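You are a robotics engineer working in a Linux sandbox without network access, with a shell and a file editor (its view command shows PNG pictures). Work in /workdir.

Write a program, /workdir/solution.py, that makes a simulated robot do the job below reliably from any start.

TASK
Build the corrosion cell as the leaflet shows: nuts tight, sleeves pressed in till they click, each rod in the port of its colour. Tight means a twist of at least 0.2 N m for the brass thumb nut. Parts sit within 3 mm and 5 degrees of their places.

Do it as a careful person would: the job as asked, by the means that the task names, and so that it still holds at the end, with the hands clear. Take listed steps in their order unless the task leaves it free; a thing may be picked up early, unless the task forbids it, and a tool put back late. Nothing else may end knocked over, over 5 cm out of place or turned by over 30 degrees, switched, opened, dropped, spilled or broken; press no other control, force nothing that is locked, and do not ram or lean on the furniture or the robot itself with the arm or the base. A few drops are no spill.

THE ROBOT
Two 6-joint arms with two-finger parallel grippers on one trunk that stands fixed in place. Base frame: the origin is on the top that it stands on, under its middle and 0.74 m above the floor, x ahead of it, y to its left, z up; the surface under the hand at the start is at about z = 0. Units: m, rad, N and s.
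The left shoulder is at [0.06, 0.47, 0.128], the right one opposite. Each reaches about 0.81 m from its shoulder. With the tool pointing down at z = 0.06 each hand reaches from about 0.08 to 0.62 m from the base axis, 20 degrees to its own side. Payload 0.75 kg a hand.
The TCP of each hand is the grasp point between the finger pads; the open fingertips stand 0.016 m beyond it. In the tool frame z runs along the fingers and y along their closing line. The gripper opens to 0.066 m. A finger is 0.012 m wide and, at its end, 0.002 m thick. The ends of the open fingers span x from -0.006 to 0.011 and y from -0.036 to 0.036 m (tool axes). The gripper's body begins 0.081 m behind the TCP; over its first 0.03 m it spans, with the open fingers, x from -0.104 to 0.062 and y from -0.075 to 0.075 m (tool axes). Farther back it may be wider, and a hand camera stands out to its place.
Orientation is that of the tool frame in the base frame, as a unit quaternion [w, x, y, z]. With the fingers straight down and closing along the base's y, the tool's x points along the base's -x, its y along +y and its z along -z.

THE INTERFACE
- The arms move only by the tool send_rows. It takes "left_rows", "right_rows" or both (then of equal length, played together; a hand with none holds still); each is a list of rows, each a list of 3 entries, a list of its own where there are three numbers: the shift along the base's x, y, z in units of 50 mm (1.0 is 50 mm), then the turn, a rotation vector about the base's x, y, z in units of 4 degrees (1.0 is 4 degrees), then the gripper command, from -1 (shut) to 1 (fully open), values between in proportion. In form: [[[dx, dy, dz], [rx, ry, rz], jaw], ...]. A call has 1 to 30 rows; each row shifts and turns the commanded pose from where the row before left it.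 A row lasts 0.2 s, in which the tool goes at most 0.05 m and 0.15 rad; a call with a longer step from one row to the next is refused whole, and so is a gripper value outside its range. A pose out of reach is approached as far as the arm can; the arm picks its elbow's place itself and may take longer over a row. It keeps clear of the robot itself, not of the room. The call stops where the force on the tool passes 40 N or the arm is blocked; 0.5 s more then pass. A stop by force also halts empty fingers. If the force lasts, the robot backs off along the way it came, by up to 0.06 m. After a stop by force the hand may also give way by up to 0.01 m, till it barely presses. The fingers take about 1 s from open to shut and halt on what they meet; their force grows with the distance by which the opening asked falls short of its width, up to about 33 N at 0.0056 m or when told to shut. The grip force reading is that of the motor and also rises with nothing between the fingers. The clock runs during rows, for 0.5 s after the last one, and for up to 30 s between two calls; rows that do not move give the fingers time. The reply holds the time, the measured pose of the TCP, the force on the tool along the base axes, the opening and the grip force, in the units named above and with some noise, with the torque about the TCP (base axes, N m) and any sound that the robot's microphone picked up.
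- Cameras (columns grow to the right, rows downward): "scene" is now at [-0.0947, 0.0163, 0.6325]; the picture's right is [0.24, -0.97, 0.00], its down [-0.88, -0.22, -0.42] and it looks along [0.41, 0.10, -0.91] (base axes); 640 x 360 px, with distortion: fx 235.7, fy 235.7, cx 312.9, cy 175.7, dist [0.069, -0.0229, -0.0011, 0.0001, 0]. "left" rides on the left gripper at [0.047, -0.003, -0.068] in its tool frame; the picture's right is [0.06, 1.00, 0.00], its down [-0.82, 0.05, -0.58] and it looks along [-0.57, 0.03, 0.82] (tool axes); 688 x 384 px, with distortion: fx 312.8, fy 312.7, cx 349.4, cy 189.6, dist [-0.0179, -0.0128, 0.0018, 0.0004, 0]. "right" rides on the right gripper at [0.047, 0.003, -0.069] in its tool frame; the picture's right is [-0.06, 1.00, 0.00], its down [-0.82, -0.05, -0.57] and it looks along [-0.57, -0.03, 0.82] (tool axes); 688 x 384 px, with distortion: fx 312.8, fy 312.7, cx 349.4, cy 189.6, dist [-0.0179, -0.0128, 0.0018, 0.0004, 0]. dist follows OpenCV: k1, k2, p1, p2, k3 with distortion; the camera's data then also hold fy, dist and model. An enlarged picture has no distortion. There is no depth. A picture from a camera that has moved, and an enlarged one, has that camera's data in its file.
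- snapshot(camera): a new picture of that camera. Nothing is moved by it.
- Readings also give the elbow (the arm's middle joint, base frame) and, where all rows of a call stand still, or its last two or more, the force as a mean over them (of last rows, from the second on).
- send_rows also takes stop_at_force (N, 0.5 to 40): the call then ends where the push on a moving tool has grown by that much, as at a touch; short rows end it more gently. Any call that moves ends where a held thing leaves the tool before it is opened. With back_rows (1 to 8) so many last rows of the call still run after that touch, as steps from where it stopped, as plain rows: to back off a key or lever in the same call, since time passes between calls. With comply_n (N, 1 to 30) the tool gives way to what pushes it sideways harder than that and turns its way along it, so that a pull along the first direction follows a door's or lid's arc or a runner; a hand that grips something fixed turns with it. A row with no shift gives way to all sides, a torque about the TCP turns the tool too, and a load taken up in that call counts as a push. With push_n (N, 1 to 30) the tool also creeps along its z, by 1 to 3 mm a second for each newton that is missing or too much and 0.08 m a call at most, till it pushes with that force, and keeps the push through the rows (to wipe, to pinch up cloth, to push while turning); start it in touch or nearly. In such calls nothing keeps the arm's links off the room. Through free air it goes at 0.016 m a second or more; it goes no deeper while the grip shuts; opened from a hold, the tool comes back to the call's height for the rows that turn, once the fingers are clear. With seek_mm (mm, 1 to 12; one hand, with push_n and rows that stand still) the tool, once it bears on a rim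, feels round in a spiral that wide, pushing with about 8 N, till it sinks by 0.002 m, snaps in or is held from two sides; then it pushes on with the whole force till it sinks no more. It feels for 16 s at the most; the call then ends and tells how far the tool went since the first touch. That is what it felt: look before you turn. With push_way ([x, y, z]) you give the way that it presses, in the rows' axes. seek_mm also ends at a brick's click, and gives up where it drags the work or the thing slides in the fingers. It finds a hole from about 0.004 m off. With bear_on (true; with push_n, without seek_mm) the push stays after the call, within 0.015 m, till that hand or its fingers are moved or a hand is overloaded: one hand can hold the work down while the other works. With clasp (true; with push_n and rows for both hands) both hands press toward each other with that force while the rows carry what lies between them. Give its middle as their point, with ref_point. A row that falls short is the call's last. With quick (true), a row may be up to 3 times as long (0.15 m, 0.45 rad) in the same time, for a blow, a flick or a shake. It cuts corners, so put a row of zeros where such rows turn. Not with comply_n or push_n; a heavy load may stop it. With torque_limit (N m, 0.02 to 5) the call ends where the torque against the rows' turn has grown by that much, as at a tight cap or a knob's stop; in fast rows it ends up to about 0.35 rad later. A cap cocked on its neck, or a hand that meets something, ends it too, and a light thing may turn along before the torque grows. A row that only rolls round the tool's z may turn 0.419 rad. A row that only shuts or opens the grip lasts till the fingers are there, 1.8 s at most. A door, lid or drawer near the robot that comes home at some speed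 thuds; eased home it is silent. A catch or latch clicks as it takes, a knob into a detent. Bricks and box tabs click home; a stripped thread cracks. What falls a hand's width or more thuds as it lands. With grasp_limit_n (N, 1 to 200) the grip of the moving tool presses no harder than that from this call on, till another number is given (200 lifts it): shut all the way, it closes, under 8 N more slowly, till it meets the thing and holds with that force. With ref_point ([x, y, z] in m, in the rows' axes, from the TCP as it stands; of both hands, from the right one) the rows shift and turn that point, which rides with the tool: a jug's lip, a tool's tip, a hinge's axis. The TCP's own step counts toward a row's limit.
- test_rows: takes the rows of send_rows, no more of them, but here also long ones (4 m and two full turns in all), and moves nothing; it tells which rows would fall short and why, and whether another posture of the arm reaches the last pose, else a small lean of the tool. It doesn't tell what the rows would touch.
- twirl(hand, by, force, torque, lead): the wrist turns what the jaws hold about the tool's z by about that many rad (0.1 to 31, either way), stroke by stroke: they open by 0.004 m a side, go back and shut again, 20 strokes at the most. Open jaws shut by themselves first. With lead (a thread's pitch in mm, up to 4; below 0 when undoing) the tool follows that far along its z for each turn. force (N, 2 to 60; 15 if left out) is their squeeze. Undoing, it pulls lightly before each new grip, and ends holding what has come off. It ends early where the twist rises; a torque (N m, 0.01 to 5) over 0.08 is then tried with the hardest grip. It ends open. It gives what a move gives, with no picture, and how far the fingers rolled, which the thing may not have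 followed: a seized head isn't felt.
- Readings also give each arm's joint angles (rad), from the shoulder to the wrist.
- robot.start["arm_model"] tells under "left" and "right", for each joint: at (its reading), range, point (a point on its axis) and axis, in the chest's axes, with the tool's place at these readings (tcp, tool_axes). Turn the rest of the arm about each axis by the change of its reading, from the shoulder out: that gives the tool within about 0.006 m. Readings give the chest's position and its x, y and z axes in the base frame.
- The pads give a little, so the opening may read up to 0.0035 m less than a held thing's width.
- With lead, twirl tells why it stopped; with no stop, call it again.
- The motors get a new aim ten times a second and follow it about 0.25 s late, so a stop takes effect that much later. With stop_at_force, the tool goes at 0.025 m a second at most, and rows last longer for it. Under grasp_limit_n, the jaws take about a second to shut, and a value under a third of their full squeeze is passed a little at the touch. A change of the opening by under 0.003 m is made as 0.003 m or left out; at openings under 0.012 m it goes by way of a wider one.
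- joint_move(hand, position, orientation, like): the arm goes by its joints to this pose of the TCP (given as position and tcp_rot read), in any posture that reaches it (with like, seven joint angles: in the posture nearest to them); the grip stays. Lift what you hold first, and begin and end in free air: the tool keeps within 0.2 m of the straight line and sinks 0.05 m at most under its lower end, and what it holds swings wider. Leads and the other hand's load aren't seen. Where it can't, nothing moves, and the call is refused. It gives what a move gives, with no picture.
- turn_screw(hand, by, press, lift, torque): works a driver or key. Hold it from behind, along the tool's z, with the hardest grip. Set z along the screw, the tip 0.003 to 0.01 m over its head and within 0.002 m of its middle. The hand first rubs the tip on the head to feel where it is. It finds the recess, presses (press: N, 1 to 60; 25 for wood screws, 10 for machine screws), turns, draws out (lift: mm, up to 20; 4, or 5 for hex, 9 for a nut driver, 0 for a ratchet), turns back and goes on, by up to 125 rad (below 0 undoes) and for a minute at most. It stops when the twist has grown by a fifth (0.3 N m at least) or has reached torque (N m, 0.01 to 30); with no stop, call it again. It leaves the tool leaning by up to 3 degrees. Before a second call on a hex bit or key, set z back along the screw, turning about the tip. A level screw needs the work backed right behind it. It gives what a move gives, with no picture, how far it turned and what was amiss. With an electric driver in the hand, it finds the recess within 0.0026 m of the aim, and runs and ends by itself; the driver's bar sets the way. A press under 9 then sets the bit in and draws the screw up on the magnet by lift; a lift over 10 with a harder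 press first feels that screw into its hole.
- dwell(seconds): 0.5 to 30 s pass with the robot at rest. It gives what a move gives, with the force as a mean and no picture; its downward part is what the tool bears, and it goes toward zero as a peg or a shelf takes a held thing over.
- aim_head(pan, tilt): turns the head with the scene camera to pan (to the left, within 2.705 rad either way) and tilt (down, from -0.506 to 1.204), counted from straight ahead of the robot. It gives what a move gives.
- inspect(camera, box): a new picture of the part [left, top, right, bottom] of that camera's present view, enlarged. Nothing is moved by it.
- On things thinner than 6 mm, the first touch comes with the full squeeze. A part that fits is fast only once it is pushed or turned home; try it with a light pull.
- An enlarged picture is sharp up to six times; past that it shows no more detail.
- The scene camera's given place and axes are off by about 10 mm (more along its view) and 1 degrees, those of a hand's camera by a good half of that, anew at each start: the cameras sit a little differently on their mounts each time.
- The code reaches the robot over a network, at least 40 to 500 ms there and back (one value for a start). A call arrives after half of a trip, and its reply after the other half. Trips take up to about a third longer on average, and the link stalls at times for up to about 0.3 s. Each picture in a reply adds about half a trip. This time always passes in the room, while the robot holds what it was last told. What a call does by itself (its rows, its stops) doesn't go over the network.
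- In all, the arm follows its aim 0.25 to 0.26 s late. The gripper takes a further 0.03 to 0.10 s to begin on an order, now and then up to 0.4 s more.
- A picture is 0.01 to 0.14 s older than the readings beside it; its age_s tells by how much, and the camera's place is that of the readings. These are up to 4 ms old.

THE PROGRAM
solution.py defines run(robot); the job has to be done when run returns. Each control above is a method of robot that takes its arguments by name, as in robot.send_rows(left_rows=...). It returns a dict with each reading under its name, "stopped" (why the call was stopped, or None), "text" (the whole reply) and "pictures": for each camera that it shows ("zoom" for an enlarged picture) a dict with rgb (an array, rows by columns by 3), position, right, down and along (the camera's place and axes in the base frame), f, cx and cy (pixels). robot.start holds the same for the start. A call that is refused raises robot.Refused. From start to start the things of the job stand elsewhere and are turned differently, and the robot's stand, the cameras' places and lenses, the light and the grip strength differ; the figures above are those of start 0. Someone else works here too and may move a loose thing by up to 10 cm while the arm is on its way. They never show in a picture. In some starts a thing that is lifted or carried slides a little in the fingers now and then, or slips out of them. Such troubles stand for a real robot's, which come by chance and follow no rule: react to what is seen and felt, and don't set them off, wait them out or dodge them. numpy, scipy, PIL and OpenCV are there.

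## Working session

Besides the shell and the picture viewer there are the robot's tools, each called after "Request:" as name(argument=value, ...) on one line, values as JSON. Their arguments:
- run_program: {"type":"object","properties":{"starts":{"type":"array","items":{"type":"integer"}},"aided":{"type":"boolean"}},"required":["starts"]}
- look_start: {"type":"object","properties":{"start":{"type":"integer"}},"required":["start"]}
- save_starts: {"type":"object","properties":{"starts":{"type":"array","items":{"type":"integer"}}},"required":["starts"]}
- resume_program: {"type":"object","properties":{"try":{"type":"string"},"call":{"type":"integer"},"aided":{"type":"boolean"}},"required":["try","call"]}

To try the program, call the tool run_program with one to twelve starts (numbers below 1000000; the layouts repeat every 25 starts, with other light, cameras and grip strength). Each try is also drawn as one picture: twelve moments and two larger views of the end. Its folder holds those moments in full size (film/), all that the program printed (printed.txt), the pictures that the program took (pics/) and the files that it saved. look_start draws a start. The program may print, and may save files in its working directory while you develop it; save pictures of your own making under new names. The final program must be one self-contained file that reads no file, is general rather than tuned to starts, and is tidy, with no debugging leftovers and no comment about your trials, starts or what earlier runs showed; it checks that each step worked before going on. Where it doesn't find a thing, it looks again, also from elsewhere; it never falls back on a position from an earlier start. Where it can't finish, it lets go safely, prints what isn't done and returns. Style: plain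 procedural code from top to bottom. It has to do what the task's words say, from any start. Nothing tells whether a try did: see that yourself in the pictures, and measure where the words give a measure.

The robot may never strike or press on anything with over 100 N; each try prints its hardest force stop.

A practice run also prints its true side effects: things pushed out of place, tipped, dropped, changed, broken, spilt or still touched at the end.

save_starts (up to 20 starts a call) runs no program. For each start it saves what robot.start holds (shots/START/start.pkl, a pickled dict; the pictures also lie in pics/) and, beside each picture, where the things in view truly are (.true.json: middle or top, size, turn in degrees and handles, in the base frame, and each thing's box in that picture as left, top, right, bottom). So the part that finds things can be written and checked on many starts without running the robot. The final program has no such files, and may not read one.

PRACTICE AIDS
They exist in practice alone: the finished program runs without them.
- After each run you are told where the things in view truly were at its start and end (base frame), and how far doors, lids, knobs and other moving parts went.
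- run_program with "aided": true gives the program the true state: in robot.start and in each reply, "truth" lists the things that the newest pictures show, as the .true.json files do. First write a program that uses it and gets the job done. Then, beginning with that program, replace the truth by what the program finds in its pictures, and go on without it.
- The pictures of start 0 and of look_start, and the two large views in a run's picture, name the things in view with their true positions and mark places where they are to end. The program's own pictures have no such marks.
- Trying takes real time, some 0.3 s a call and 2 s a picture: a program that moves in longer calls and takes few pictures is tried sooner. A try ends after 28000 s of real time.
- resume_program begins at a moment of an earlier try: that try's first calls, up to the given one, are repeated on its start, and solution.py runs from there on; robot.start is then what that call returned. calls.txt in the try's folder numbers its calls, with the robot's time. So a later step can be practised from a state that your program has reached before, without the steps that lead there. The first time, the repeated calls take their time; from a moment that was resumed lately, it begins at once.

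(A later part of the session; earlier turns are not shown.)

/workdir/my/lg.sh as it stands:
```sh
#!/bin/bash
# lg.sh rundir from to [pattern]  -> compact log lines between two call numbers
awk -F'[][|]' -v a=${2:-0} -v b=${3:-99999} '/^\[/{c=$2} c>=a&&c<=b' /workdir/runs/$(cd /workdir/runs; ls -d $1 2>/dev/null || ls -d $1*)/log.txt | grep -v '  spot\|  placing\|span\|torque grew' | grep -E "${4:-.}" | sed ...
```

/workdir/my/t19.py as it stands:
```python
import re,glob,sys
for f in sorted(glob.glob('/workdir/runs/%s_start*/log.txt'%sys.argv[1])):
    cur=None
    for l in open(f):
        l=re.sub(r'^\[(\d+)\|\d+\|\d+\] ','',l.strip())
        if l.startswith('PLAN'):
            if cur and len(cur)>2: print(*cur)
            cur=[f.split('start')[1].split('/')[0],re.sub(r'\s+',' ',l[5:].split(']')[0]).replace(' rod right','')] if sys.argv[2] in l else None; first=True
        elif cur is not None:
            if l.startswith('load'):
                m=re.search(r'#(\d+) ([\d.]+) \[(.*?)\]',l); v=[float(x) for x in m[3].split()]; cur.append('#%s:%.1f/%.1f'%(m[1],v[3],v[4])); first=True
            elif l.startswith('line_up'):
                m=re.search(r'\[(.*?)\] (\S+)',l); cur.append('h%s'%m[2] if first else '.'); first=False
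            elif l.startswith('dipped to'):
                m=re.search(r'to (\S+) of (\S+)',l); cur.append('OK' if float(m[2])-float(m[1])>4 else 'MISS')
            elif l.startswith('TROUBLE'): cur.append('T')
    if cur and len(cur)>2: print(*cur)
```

```bash
cd /workdir; cat my/t25.py; python3 my/t25.py 032 sleeve 2>&1 | head -120
```

```text
import re,glob,sys,math,numpy as np
rows=[]
for f in sorted(glob.glob('/workdir/runs/%s_start*/log.txt'%sys.argv[1])):
    on=False;out=[]
    for l in open(f):
        if 'PLAN' in l: on=(' %s right'%sys.argv[2]) in l; pitch=l.split('[')[-1].split(']')[0].split()[-1]; home=False
        if not on: continue
        if 'TROUBLE' in l: on=False
        if '] load' in l: m=re.search(r'tilt (\S+) (\S+) yaw',l); tilt=(float(m[1]),float(m[2]))
        if 'line_up' in l: m=re.search(r'line_up \[(.*?)\]',l); miss=[float(x) for x in m[1].split()]
        if 'dipped to' in l:
            m=re.search(r'to (\S+) of (\S+) \[(.*?)\]',l); e=[float(x) for x in m[3].split()]; ok=float(m[2])-float(m[1])>4.5
            out.append('%s(%.1f,%.1f>%.1f,%.1f t%.1f,%.1f)'%('ok' if ok else 'MISS',*miss,*e[:2],*tilt))
    print(f.split('start')[1].split('/')[0],*out)
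0 MISS(0.2,0.2>0.6,-0.2 t-1.7,-3.4) ok(0.4,-0.3>-0.1,-1.5 t-0.3,-1.1) MISS(-0.1,0.5>0.7,-0.2 t0.0,-0.7) ok(-0.4,-0.2>0.5,-1.5 t-0.1,-1.1) ok(-0.0,-0.2>0.4,-1.1 t-0.3,-0.8) MISS(-0.3,0.5>0.7,-0.8 t-0.4,-0.4) MISS(-0.4,-0.5>0.7,-0.7 t-0.3,-0.8) ok(-0.3,-0.7>0.5,-1.6 t-0.0,-0.5) ok(0.8,-0.2>0.8,-0.7 t-0.3,-0.9)
11 MISS(-0.4,-0.2>-0.4,0.3 t-0.3,-0.3) ok(0.3,0.4>-0.6,-0.9 t-0.3,-1.1) MISS(0.1,0.3>-0.5,-0.3 t0.1,-0.0) MISS(-0.3,0.3>-0.4,-0.2 t-0.3,-0.4) MISS(0.5,0.2>-0.3,-0.2 t-0.3,-0.8) MISS(-0.2,-0.2>0.4,-1.0 t0.0,-0.6) MISS(1.1,0.9>0.3,-1.0 t-0.2,-0.5) ok(-0.5,-0.2>-0.3,-1.8 t-0.0,-0.7)
13
16 ok(-0.2,-0.2>0.0,1.1 t-0.3,-0.2) ok(0.1,-0.3>-0.1,0.3 t-0.4,-0.6) ok(0.2,-0.0>0.2,0.4 t-0.3,-0.2) ok(-0.1,-0.4>-0.3,-0.1 t-0.6,-0.3) ok(0.4,0.2>0.3,0.9 t0.1,0.1) ok(-0.2,0.3>0.6,0.2 t-0.3,-0.2)
18 ok(-0.1,-0.2>0.8,0.0 t-0.3,-0.1) ok(-0.4,-0.2>0.0,0.6 t-0.5,-0.8) MISS(0.0,0.1>0.4,0.9 t-0.2,-0.4) ok(0.6,0.2>0.7,0.0 t0.2,-0.2) MISS(-0.6,0.1>1.1,0.7 t-0.4,-0.2) ok(0.2,0.2>0.3,0.6 t-0.2,-0.3) MISS(0.0,-0.4>1.7,1.7 t-0.7,-0.5) MISS(0.1,-0.1>1.1,1.2 t-0.1,-0.7) ok(-0.1,0.2>1.0,0.0 t-0.0,-0.6)
19 ok(0.2,-0.7>0.5,-1.0 t-0.4,-0.5)
2 MISS(0.5,-0.4>-0.9,-0.4 t-0.3,-0.2) ok(0.2,-0.6>-0.6,-0.8 t-0.2,-0.7) ok(-0.1,-0.1>-0.8,-1.7 t-0.1,-0.3) MISS(0.1,0.2>-0.5,-1.2 t-0.2,-0.0) ok(-0.5,-0.5>-1.0,-1.7 t-0.1,-0.7) MISS(0.4,0.3>0.4,-0.1 t-0.3,-0.5) MISS(-0.1,0.1>-0.4,-0.9 t-0.1,-0.1) MISS(-0.2,0.2>-1.0,-1.2 t-0.1,-0.5) MISS(-0.3,-0.2>-1.1,-0.3 t-0.6,-0.9) ok(-0.5,-0.3>-1.3,-1.1 t-0.4,-0.5) ok(-0.2,-0.1>-1.0,-1.6 t-0.5,-0.8)
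3 ok(0.2,-0.6>-0.3,-0.0 t-0.2,-0.3) ok(-0.0,0.3>0.6,-0.5 t-0.2,-0.7) ok(-0.1,0.2>-0.4,0.3 t-0.1,0.1) ok(-0.0,0.1>0.3,0.2 t0.0,0.0) MISS(0.3,0.1>0.1,0.7 t-0.1,-0.2) MISS(0.1,0.1>0.4,-0.2 t-0.5,-0.7) ok(-0.7,0.3>0.5,-0.3 t-0.3,-0.5)
4 ok(0.0,0.1>0.4,-0.5 t-0.2,-0.6) ok(0.3,0.1>1.4,-0.5 t0.0,-0.3) ok(-0.5,-0.1>0.6,-0.7 t-0.1,-0.8) ok(-0.5,-0.1>1.3,-0.4 t-0.5,-0.8) MISS(-0.1,0.5>1.8,0.3 t-0.2,-0.7) MISS(0.5,0.1>1.4,-0.7 t-0.2,-0.7) MISS(0.1,-0.6>1.0,0.3 t-0.1,-0.3) ok(0.3,-1.1>0.6,-0.4 t-0.1,-0.6)
5 ok(-0.2,0.1>-0.3,-1.5 t-0.2,-0.5) ok(0.0,-0.1>-0.1,-1.3 t-0.0,-0.2) MISS(-0.3,0.2>0.4,-0.0 t-0.0,-0.2) MISS(0.0,-0.1>0.2,-1.5 t-0.1,-0.3) ok(-0.1,-0.0>0.1,-1.9 t-0.6,-0.8) MISS(0.2,0.3>-0.2,-0.5 t-0.1,-0.4) MISS(0.2,-0.2>0.2,-1.6 t-0.2,-0.8) ok(0.0,-0.0>-0.1,-1.4 t-0.2,-0.5) ok(0.2,0.3>-0.8,-1.4 t-0.1,-0.1)
7 MISS(-0.1,0.1>0.3,1.3 t-0.1,-0.0) ok(-0.1,-0.5>1.1,0.3 t0.2,-0.6) MISS(0.6,0.4>1.8,1.2 t-0.1,-0.2) MISS(-0.4,0.1>1.2,0.8 t-0.1,-0.1) ok(0.5,0.3>0.9,0.3 t-0.2,-0.3) ok(-0.5,0.1>0.9,0.1 t-0.4,-0.4) MISS(0.2,-0.2>0.3,0.2 t-0.6,-0.7)
9 ok(-0.2,-0.5>0.1,0.6 t-0.0,-0.5) ok(-0.0,0.3>0.2,1.5 t-0.3,-0.7) ok(0.1,-0.3>0.2,0.6 t-0.2,-0.6) ok(0.4,0.6>0.3,0.7 t-0.2,-0.3) MISS(0.3,0.7>0.3,0.7 t-0.1,-0.7) ok(-0.3,0.1>0.1,0.5 t-0.2,-0.9)
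```

```bash
cd /workdir; cat my/t18.py; cat my/dev.py; cat my/t15.py
```

```text
exec(open('/workdir/my/dev.py').read())
note=lambda *a:None
def st(run,n):
    job=pickle.load(open('/workdir/runs/%s/states/%d.pkl'%(run,n),'rb'))['job']; return job
def diag(arm,goal):
    side,start,balls=arm['side'],arm['aim'],balls_of(arm)
    tubes,boxes=obstacles(arm['things'],[arm['load']])
    around=np.vstack([tubes,(0,0,-1,SMALL_PARTS,9,-1)]),boxes
    print('start',start,'goal',goal)
    for nm,q in (('start',start),('goal',goal)):
        T=hand_at(arm,q); last=q
        print(nm,fmt(T),'gap %.1f'%(1e3*clearance(side,q,T,balls,around)), 'leaflet only %.1f'%(1e3*clearance(side,q,T,balls,(np.array([(0,0,-2,-1,1,-1.)]),boxes[1:3]))))
        for height in (0.04,0.08,0.13,0.19,0.26):
            up=joints_for(arm,raised(T,height)); how='straight'
            if up is None or up[2]<0.45 or abs(up-last).max()>0.8:
                up=last+(0,-0.12,0,0,min(0.1,max(0,2.12-last[4])),0); how='shoulder'
            last=up; U=hand_at(arm,up)
            print('   ',height,how,U[:3,3]*1e3,'gap %.1f'%(1e3*clearance(side,up,U,balls,around)),'leaflet %.1f'%(1e3*clearance(side,up,U,balls,(np.array([(0,0,-2,-1,1,-1.)]),boxes[1:3]))))
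for run,n,name,seats in (('032_start13',252,'nut',None),('032_start19',562,'sleeve',None),('032_start18',252,'nut',None)):
    job=st(run,n); th=job['things']; stand=the(th,'stand')
    places=[(x,y,NUT_SEAT) for x,y in STUDS] if name=='nut' else [(x,y,LID_SEAT+z-SPIGOT) for _,(x,y,z) in PORTS[::-1]]
    parts=loose(th,name); seats=[pose(np.array(p)*MM) for p in places][-len(parts):]
    part=pair_off(job,parts,seats); c,arm,how=plan_grasp(job['arms'],part,stand['pose']@seats[0]); print(run,c,np.array(how[:2])/DEG,'leaflet',fmt(the(th,'leaflet')['pose']))
    G=grasp_pose(name,part['pose'],*how); arm['load']=part; arm['grip']=inverse(G)@part['pose']; arm['opening']=0; arm['width']=HANDLING[name]['width']
    arm['aim']=joints_for(arm,raised(G,0.04)); seat=seats[0]@turned_to_suit(arm,stand['pose']@seats[0])
    goal=joints_for(arm,raised(stand['pose']@seat,HANDLING[name]['rise'])@inverse(arm['grip']))
    try: route(arm,goal); print('ok')
    except Trouble as t: print(t)
    diag(arm,goal)
import sys,pickle,glob,os
for f in sorted(glob.glob('/workdir/src/[a-z]_*.py')): exec(compile(open(f).read(),f,'exec'))
np.set_printoptions(precision=2,suppress=True,linewidth=200)
def draw(view,items,sc=1,gamma=1.0):
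    im=(255*(np.clip(view['rgb'][:,:,::-1],0,255)/255)**gamma).astype(np.uint8); im=cv2.resize(im,None,fx=sc,fy=sc,interpolation=cv2.INTER_CUBIC)
    for k,it in enumerate(items):
        P=apply(it[1],outline(it[0],it[1],view,it[2] if len(it)>2 else (),spacing=6)[0]) if isinstance(it,tuple) else it
        for u in project(view,P):
            if abs(u).max()<3000: cv2.circle(im,tuple(int(v) for v in ((u+0.5)*sc-0.5)*8),6,[(255,0,255),(0,255,255),(255,255,0)][k%3],-1,cv2.LINE_AA,3)
    return im
def sheet(I,cols,name='/workdir/my/a.png',size=None):
    size=size or I[0].shape[1::-1]; I=[cv2.resize(i,size,interpolation=cv2.INTER_AREA) for i in I]
    while len(I)%cols: I.append(np.zeros_like(I[0]))
    cv2.imwrite(name,np.vstack([np.hstack(I[i:i+cols]) for i in range(0,len(I),cols)]))

def fmt(T): return '(%.1f %.1f %.1f | tilt %.2f %.2f yaw %.2f)'%(*(T[:3,3]*1000),T[0,2]/DEG,T[1,2]/DEG,yaw_of(T)/DEG)
def load_view(f,camera=None):
    d=pickle.load(open(f,'rb')); pic=dict(d['pic'],rgb=cv2.imdecode(d['jpg'],cv2.IMREAD_COLOR))
    v=make_view(pic,d['camera'] if camera is None else camera); v.update({k:x for k,x in d.items() if k not in('jpg','hidden','camera','pic')}); v['raw']=pic
    v['hidden']=None if d['hidden'] is None else cv2.imdecode(d['hidden'],0)
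    return v
exec(open('/workdir/my/dev.py').read())
import json,time
def note(*a): pass
class RB: pass
def layout(s):
    tr={}
    for f in glob.glob('/workdir/shots/%d/pics/*.true.json'%s):
        t=json.load(open(f)); t=t if isinstance(t,list) else t['things']
        for x in t: tr[(x['name'],round(x['centre'][0],2),round(x['centre'][1],2))]=x
    rb=RB(); rb.start=pickle.load(open('/workdir/shots/%d/start.pkl'%s,'rb')); job=new_job(rb); th=job['things']
    for t in th: t['doubt']=0
    for x in tr.values():
        w=x['name'].split(); name=w[0]+' rod' if w[-1] not in MODELS or w[-1]=='rod' else w[-1]
        c=[t for t in th if t['name']==name and t['pose'] is None]
        if c: c[0]['pose']=upright(*x['centre'][:2],x['foot_top_z'][0],(x['yaw']+90)*DEG)
    rods=np.array([t['pose'][:2,3] for t in th if 'colour' in t and t['pose'] is not None]); d=rods[rods[:,1].argmax()]-rods[rods[:,1].argmin()]
    the(th,'rack')['pose']=upright(*rods.mean(0),0,math.atan2(-d[0],d[1])); the(th,'leaflet')['pose']=upright(max(0.44,the(th,'stand')['pose'][0,3]+0.11),0.02)
    return job
for s in [int(a) for a in sys.argv[1:]] or range(20):
    job=layout(s); th=job['things']; out=[]; t0=time.time(); st=the(th,'stand')
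    if st['pose'] is None: print(s,'no stand'); continue
    steps=[('jar',[(0,0,JAR_SEAT)]),('gasket',[(0,0,GASKET_SEAT)]),('lid',[(0,0,LID_SEAT)]),('nut',[(x,y,NUT_SEAT) for x,y in STUDS]),('sleeve',[(x,y,LID_SEAT+z-SPIGOT) for _,(x,y,z) in PORTS[::-1]])]+[(c+' rod',[(x,y,ROD_SEAT) for k,(x,y,_) in PORTS if k==c]) for c in dict(PORTS)]
    for name,places in steps:
        seats=[pose(np.array(p)*MM) for p in places]; o=[]
        for i in range(len(seats)):
            parts=[t for t in th if t['name']==name and t['seat'] is None]; known=[t for t in parts if t['pose'] is not None]
            if known:
                part=pair_off(job,known,seats[i:i+len(known)]); c,arm,how=plan_grasp(job['arms'],part,st['pose']@seats[i])
                o.append('XXX' if arm is None else '%s%.0f%s'%(arm['side'][0].upper(),how[1]/DEG,'(%.1f)'%c if c>3 else ''))
            else: part=parts[0]
            part['seat']=seats[i]; part['pose']=st['pose']@seats[i]
        if name=='nut':
            for n in [t for t in th if t['kind']=='nut']:
                try: a,h,p=upright_hand(job,n,0.04,on_nut,[0.]); o.append('t%s%.1f/%.2f'%(a['side'][0],p/DEG,joints_for(a,on_nut(n,h,p))[2]))
                except Trouble: o.append('tXXX')
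        out.append(name[0]+':'+','.join(o))
    print(s,'%.0fs'%(time.time()-t0),*out,flush=True)
```

```bash
cd /workdir; python3 my/t19.py 032 sleeve 2>&1 | cut -c1-260 | head -50; W=200 my/lg.sh 032_start11 0 9999 'dipped|TROUBLE|lowered' | tail -42
```

```text
0 sleeve right [320. 0. #73:-0.1/-0.2 #74:0.1/3.2 #76:-0.1/-3.2 h5.5 . . MISS #77:0.0/-0.1 h6.8 . . OK
0 sleeve right [290. 0. #82:-0.3/-0.3 #83:-0.1/-0.1 #85:0.1/0.0 h5.6 . . . MISS #86:0.1/-0.1 h6.4 . OK
0 sleeve right [10. 0. #91:0.1/-0.4 #92:-0.0/0.0 #94:0.0/0.1 h5.2 . OK
0 sleeve right [90. 0. #99:0.1/3.0 #100:-0.1/0.1 #102:0.2/0.2 h4.5 . . MISS #103:0.0/-0.0 h6.3 . . . MISS #104:-0.2/0.0 h4.7 . . . . OK
0 sleeve left [300. 0. #109:0.3/-0.3 #110:-0.2/0.1 #112:-0.1/0.2 h8.0 . . . . . MISS #113:-0.0/0.4 h-1.1 . . OK
0 sleeve right [60. 0. #118:0.2/2.9 #119:-0.0/0.2 #121:0.2/0.0 h7.9 . . . . . OK
11 sleeve right [300. 15. #85:0.2/1.9 #86:0.1/-2.4 #88:0.0/-0.0 h8.5 MISS
11 sleeve right [20. 0. #93:0.1/-0.2 #94:-0.1/0.1 #96:-0.0/0.1 h9.4 . OK
11 sleeve right [70. 0. #101:-0.5/2.9 #102:-0.1/-3.2 #104:-0.1/0.1 h3.1 . . MISS #105:0.1/-0.0 h4.1 MISS #106:0.1/0.0 h5.8 . . . . MISS T #107:0.1/0.1 #108:0.0/0.1 h3.5 . . . . . . OK
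11 sleeve right [310. -10. #111:0.5/-0.1 #112:0.1/0.0 #114:-0.1/0.1 h3.6 . . . . . MISS
11 sleeve right [30. 0. #119:0.0/-0.2 #120:0.1/-0.1 #122:0.0/0.0 h4.5 . . . . . . . OK
11 sleeve left [330. 0. #127:0.0/-0.2 #128:-0.0/0.0 #130:-0.2/0.1 h3.9 . . . . OK
11 sleeve right [30. 0. #135:0.1/-0.1 #136:0.0/-0.0 #138:-0.1/-0.0 h6.4 . . . . OK
16 sleeve right [330. 0. #76:-0.4/0.1 #77:0.4/0.0 #79:-0.1/0.0 h2.2 . OK
16 sleeve right [290. -10. #84:-0.1/-0.1 T #85:0.0/-0.0 #86:-0.1/0.1 h3.0 . . MISS
16 sleeve right [110. 10. T
16 sleeve right [220. -10. #89:-0.3/-0.1 #90:-0.0/0.1 #92:0.1/0.1 h8.6 . OK
16 sleeve right [20. 0. #97:-0.2/-0.3 #98:0.1/-0.1 #100:-0.0/0.1 h3.0 . OK
16 sleeve right [70. 0. #105:0.1/-0.4 #106:-0.1/0.1 #108:0.1/0.1 h6.3 . OK
16 sleeve right [40. 5. #113:-0.2/-0.5 #114:0.1/-0.1 #116:-0.1/0.1 h0.8 . OK
16 sleeve right [10. 0. #121:-0.1/-0.3 #122:-0.1/-0.0 #124:-0.1/-0.1 h1.1 . . . OK
18 sleeve right [190. 5. #80:0.1/-0.3 #81:-0.0/0.1 #83:0.0/0.0 h3.5 . . OK
18 sleeve right [20. 0. #88:-0.1/-0.6 #89:-0.1/0.0 #91:0.2/0.1 h2.8 . . . OK
18 sleeve right [60. 0. #96:0.4/-0.3 #97:-0.7/3.1 #99:0.0/0.1 h5.7 . . . MISS #100:-0.3/0.0 h2.8 . . OK
18 sleeve right [150. 0. #105:0.2/-0.1 #106:-0.7/3.2 #108:0.1/0.3 h3.6 . . MISS
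18 sleeve right [140. 15. #113:-0.0/-0.3 #114:0.0/-0.0 #116:0.0/0.0 h4.7 . . . OK
18 sleeve right [80. 0. #121:-0.3/3.2 #122:-0.3/-0.0 #124:0.4/0.1 h6.8 . . . . MISS #125:-0.1/-0.1 h7.3 MISS #126:-0.1/0.0 h6.0 OK
19 sleeve right [70. 5. #75:-1.2/-0.6 #76:0.1/-0.1 #78:0.0/0.0 h7.9 . . . OK
19 sleeve left [160. -5. #83:-0.9/-0.6 #84:0.0/0.0 #86:0.0/0.1 h11.1 . . . . OK
19 sleeve right [120. 20. #91:0.3/-0.5 T #92:0.1/-0.0 #93:-0.0/0.1
2 sleeve right [0. 0. #83:0.2/-0.1 #84:-0.1/0.3 #86:0.1/-0.0 h2.6 . . . . MISS
2 sleeve right [30. 10. #91:-0.1/-0.3 #92:-0.1/0.0 #94:0.0/0.0 h3.4 . . OK
2 sleeve right [60. 0. #99:0.1/-0.1 #100:-0.1/-0.0 #102:-0.0/0.0 h1.2 . . . . OK
2 sleeve right [90. 0. #107:-0.2/2.9 #108:0.1/0.0 #110:0.1/0.0 h1.2 . MISS #111:-0.2/0.0 h6.1 . . . . . OK
2 sleeve right [80. 30. #116:-0.0/-0.3 #117:-0.0/-0.1 #119:-0.0/0.0 h5.6 . . MISS #120:0.1/0.7 h6.0 . . . MISS #121:0.0/0.0 h5.7 . . MISS T #122:-0.1/0.1 #123:-0.1/-1.5 h-0.3 . . . . . . OK
2 sleeve right [30. 30. #126:-0.1/-0.5 #127:-0.1/-0.1 #129:0.0/0.0 h9.1 . . . . . MISS #130:0.1/0.1 h7.1 . . . OK
2 sleeve right [140. 15. #135:-1.0/-0.1 #136:-0.1/0.0 #138:0.1/-0.1 h7.1 . OK
3 sleeve right [40. 0. #71:0.2/-0.1 #72:0.1/0.0 #74:0.0/0.1 h1.1 . . OK
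3 sleeve right [110. 0. #79:0.3/2.9 #80:0.2/0.1 #82:-0.0/0.1 h6.6 OK
3 sleeve right [90. 5. #87:0.3/-0.6 #88:-0.1/-0.0 #90:0.0/0.0 h1.6 . . . . OK
3 sleeve right [60. 0. #95:0.0/-0.2 #96:0.0/0.0 #98:-0.1/0.1 h3.2 . . . OK
3 sleeve right [60. 0. #103:0.0/-0.2 #104:-0.1/3.5 #106:-0.1/0.0 h3.0 . . . . . . MISS #107:0.2/-0.2 h5.3 . . . . . MISS
3 sleeve right [80. 0. #112:-0.1/3.0 #113:-0.1/0.1 #115:-0.0/-0.0 h4.6 . . . . . . . OK
4 sleeve right [350. 0. #75:-0.1/-0.2 #76:0.0/-0.0 #78:-0.0/0.1 h6.6 . OK
4 sleeve right [50. 0. #83:0.3/-0.3 #84:0.0/0.0 #86:-0.1/0.1 h3.5 . . . . . . . OK
4 sleeve right [60. 0. #91:0.5/-0.3 #92:0.0/-0.0 #94:-0.1/0.0 h5.1 . . . OK
4 sleeve right [40. 10. #99:0.4/-0.2 #100:0.0/0.0 #102:0.1/0.0 h7.5 . . . . . OK
4 sleeve right [80. 0. #107:0.0/-0.2 #108:0.0/-0.0 #110:-0.0/0.0 h8.0 . . . . . . MISS #111:-0.0/0.0 h8.0 . . . . . . MISS
4 sleeve right [0. 0. #116:0.0/-0.4 #117:-0.0/-0.0 #119:-0.0/-0.0 h3.7 . . . MISS #120:-0.1/0.1 h5.0 . . . . . . . OK
5 sleeve right [330. 0. #80:0.6/-0.5 #81:-0.1/-0.0 #83:0.1/0.1 h4.3 . . OK
269 dipped to 7.1 of 16.0 [-0.01 -1.58 7.14] [ 3.9 11.4 5.1]
269 lowered to 7.1 [-0.01 -1.58 7.14]
296 dipped to 7.0 of 16.0 [-1.64 -0.87 7.01] [-0.1 1.3 -1.1]
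296 lowered to 7.0 [-1.64 -0.87 7.01]
531 dipped to 8.1 of 9.0 [-0.42 0.35 8.09] [1.8 6.3 6.2]
532 dipped more to 4.5 [-1.13 -0.49 4.53] [ 2.8 4.1 -1.7]
534 lowered to 1.4 [-0.2 -0.07 1.38]
557 dipped to 1.4 of 9.0 [-0.57 -0.95 1.44] [ -3.9 -11.5 -2.4]
557 lowered to 1.4 [-0.57 -0.95 1.44]
587 dipped to 7.1 of 9.0 [-0.45 -0.32 7.06] [-0.3 2.4 3. ]
588 dipped more to 6.3 [ 0.07 -0.91 6.34] [0. 1. 2.5]
592 dipped to 7.2 of 9.0 [-0.41 -0.25 7.23] [-1.2 -2.5 4.6]
593 dipped more to 7.2 [-0.41 -0.25 7.23] [0.6 1.7 7.8]
605 dipped to 6.9 of 9.0 [-0.33 -0.18 6.88] [0.1 1.2 6.5]
606 dipped more to 6.9 [ 0.01 -0.3 6.88] [-3. -8.2 4. ]
606 TROUBLE the sleeve does not enter its seat File "solution.py", line 1410, in lower
625 dipped to -0.4 of 5.0 [-1.83 -2.79 -0.45] [-0.4 1.2 -0.7]
625 lowered to -0.4 [-1.83 -2.79 -0.45]
656 dipped to 7.0 of 9.0 [ 0.42 -0.97 6.97] [ -4.7 -13.4 0.2]
657 dipped more to 1.9 [-0.02 -1.13 1.85] [ 4.1 11. 6.5]
657 lowered to 1.9 [-0.02 -1.13 1.85]
698 dipped to 4.8 of 9.0 [ 0.31 -0.98 4.81] [2.5 5.3 5.4]
699 dipped more to -0.8 [-0. -1.67 -0.78] [2.9 7.1 0.3]
699 lowered to -0.8 [-0. -1.67 -0.78]
735 dipped to 1.9 of 9.0 [-0.63 0.02 1.89] [ 3.3 -5. 1.7]
735 lowered to 1.9 [-0.63 0.02 1.89]
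769 dipped to 3.4 of 9.0 [-0.35 -1.75 3.38] [-3.4 -8.2 -3.4]
770 lowered to 2.0 [ 0.14 -0.52 2.04]
831 dipped to 90.9 of 105.0 [ 0.44 -0.29 90.85] [-3.4 -8.4 -6.4]
834 lowered to 1.0 [2.33 5.31 1.03]
868 dipped to 75.3 of 87.0 [-0.81 -1.34 75.26] [-0.9 -1. -2.3]
870 lowered to 0.7 [0.17 1.46 0.7 ]
901 dipped to 87.1 of 87.0 [ 0.73 2.99 87.12] [ 3.4 5.6 11.9]
902 dipped more to 87.1 [ 0.73 2.99 87.12] [1.5 1.7 5.1]
916 dipped to 76.0 of 87.0 [-0.28 -2.88 76.04] [-2.7 -5.7 -5.4]
917 lowered to 0.3 [-0.8 -0.51 0.28]
943 dipped to 77.8 of 87.0 [-1.53 -2.79 77.76] [-0.7 -3.1 -2.2]
944 lowered to 0.8 [-1.55 -1.01 0.77]
970 dipped to 72.9 of 87.0 [ 1.24 -1.59 72.86] [ 0.3 3. -0.5]
971 lowered to 0.3 [-0.2 -0.86 0.33]
997 dipped to 73.6 of 87.0 [-0.43 -0.61 73.57] [2.4 7.6 1.4]
998 lowered to 0.7 [-0.75 0.25 0.71]
```

```bash
cd /workdir; grep -h heard runs/03*/log.txt | sed -E 's/.*\| //' | sort | uniq -c | sort -rn | head -20; grep -h "left the tool\|held thing" runs/*/log.txt | cut -c1-300 | head; grep -l "held thing\|slipped" runs/*/log.txt
```

```text
     69 heard: snap
      4 heard: pop
[44|106]    > send_rows {} F [1.1, -2.5, -0.3] w 0.0 | stopped in row 6 (left hand): the held thing left the tool; the commanded pose is now the measured one
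[42|113]    > send_rows {} F [2.6, -2.9, 0.9] w 0.0 | stopped in row 4 (left hand): the held thing left the tool; the commanded pose is now the measured one
[216|464]    > send_rows {'torque_limit': 0.2} F [1.4, 1.2, 0.0] w 0.0 | stopped in row 7 (right hand): the held thing left the tool; the commanded pose is now the measured one
[373|850|1096]    > send_rows F [-0.9, -2.7, -1.7] w 0.0139 | stopped in row 4 (right hand): the held thing left the tool; the commanded pose is now the measured one
[207|321|627]    > send_rows F [-3.1, 0.2, -0.6] w 0.0 | stopped in row 6 (right hand): the held thing left the tool; the commanded pose is now the measured one
[207|321|627] TROUBLE the right arm was stopped on its way: stopped in row 6 (right hand): the held thing left the tool; the commanded pose is now the measured one File "solution.py", line 686, in play_freely
runs/011_start4/log.txt
runs/012_start4/log.txt
runs/022_start13/log.txt
runs/028_start1/log.txt
runs/032_start5/log.txt
```

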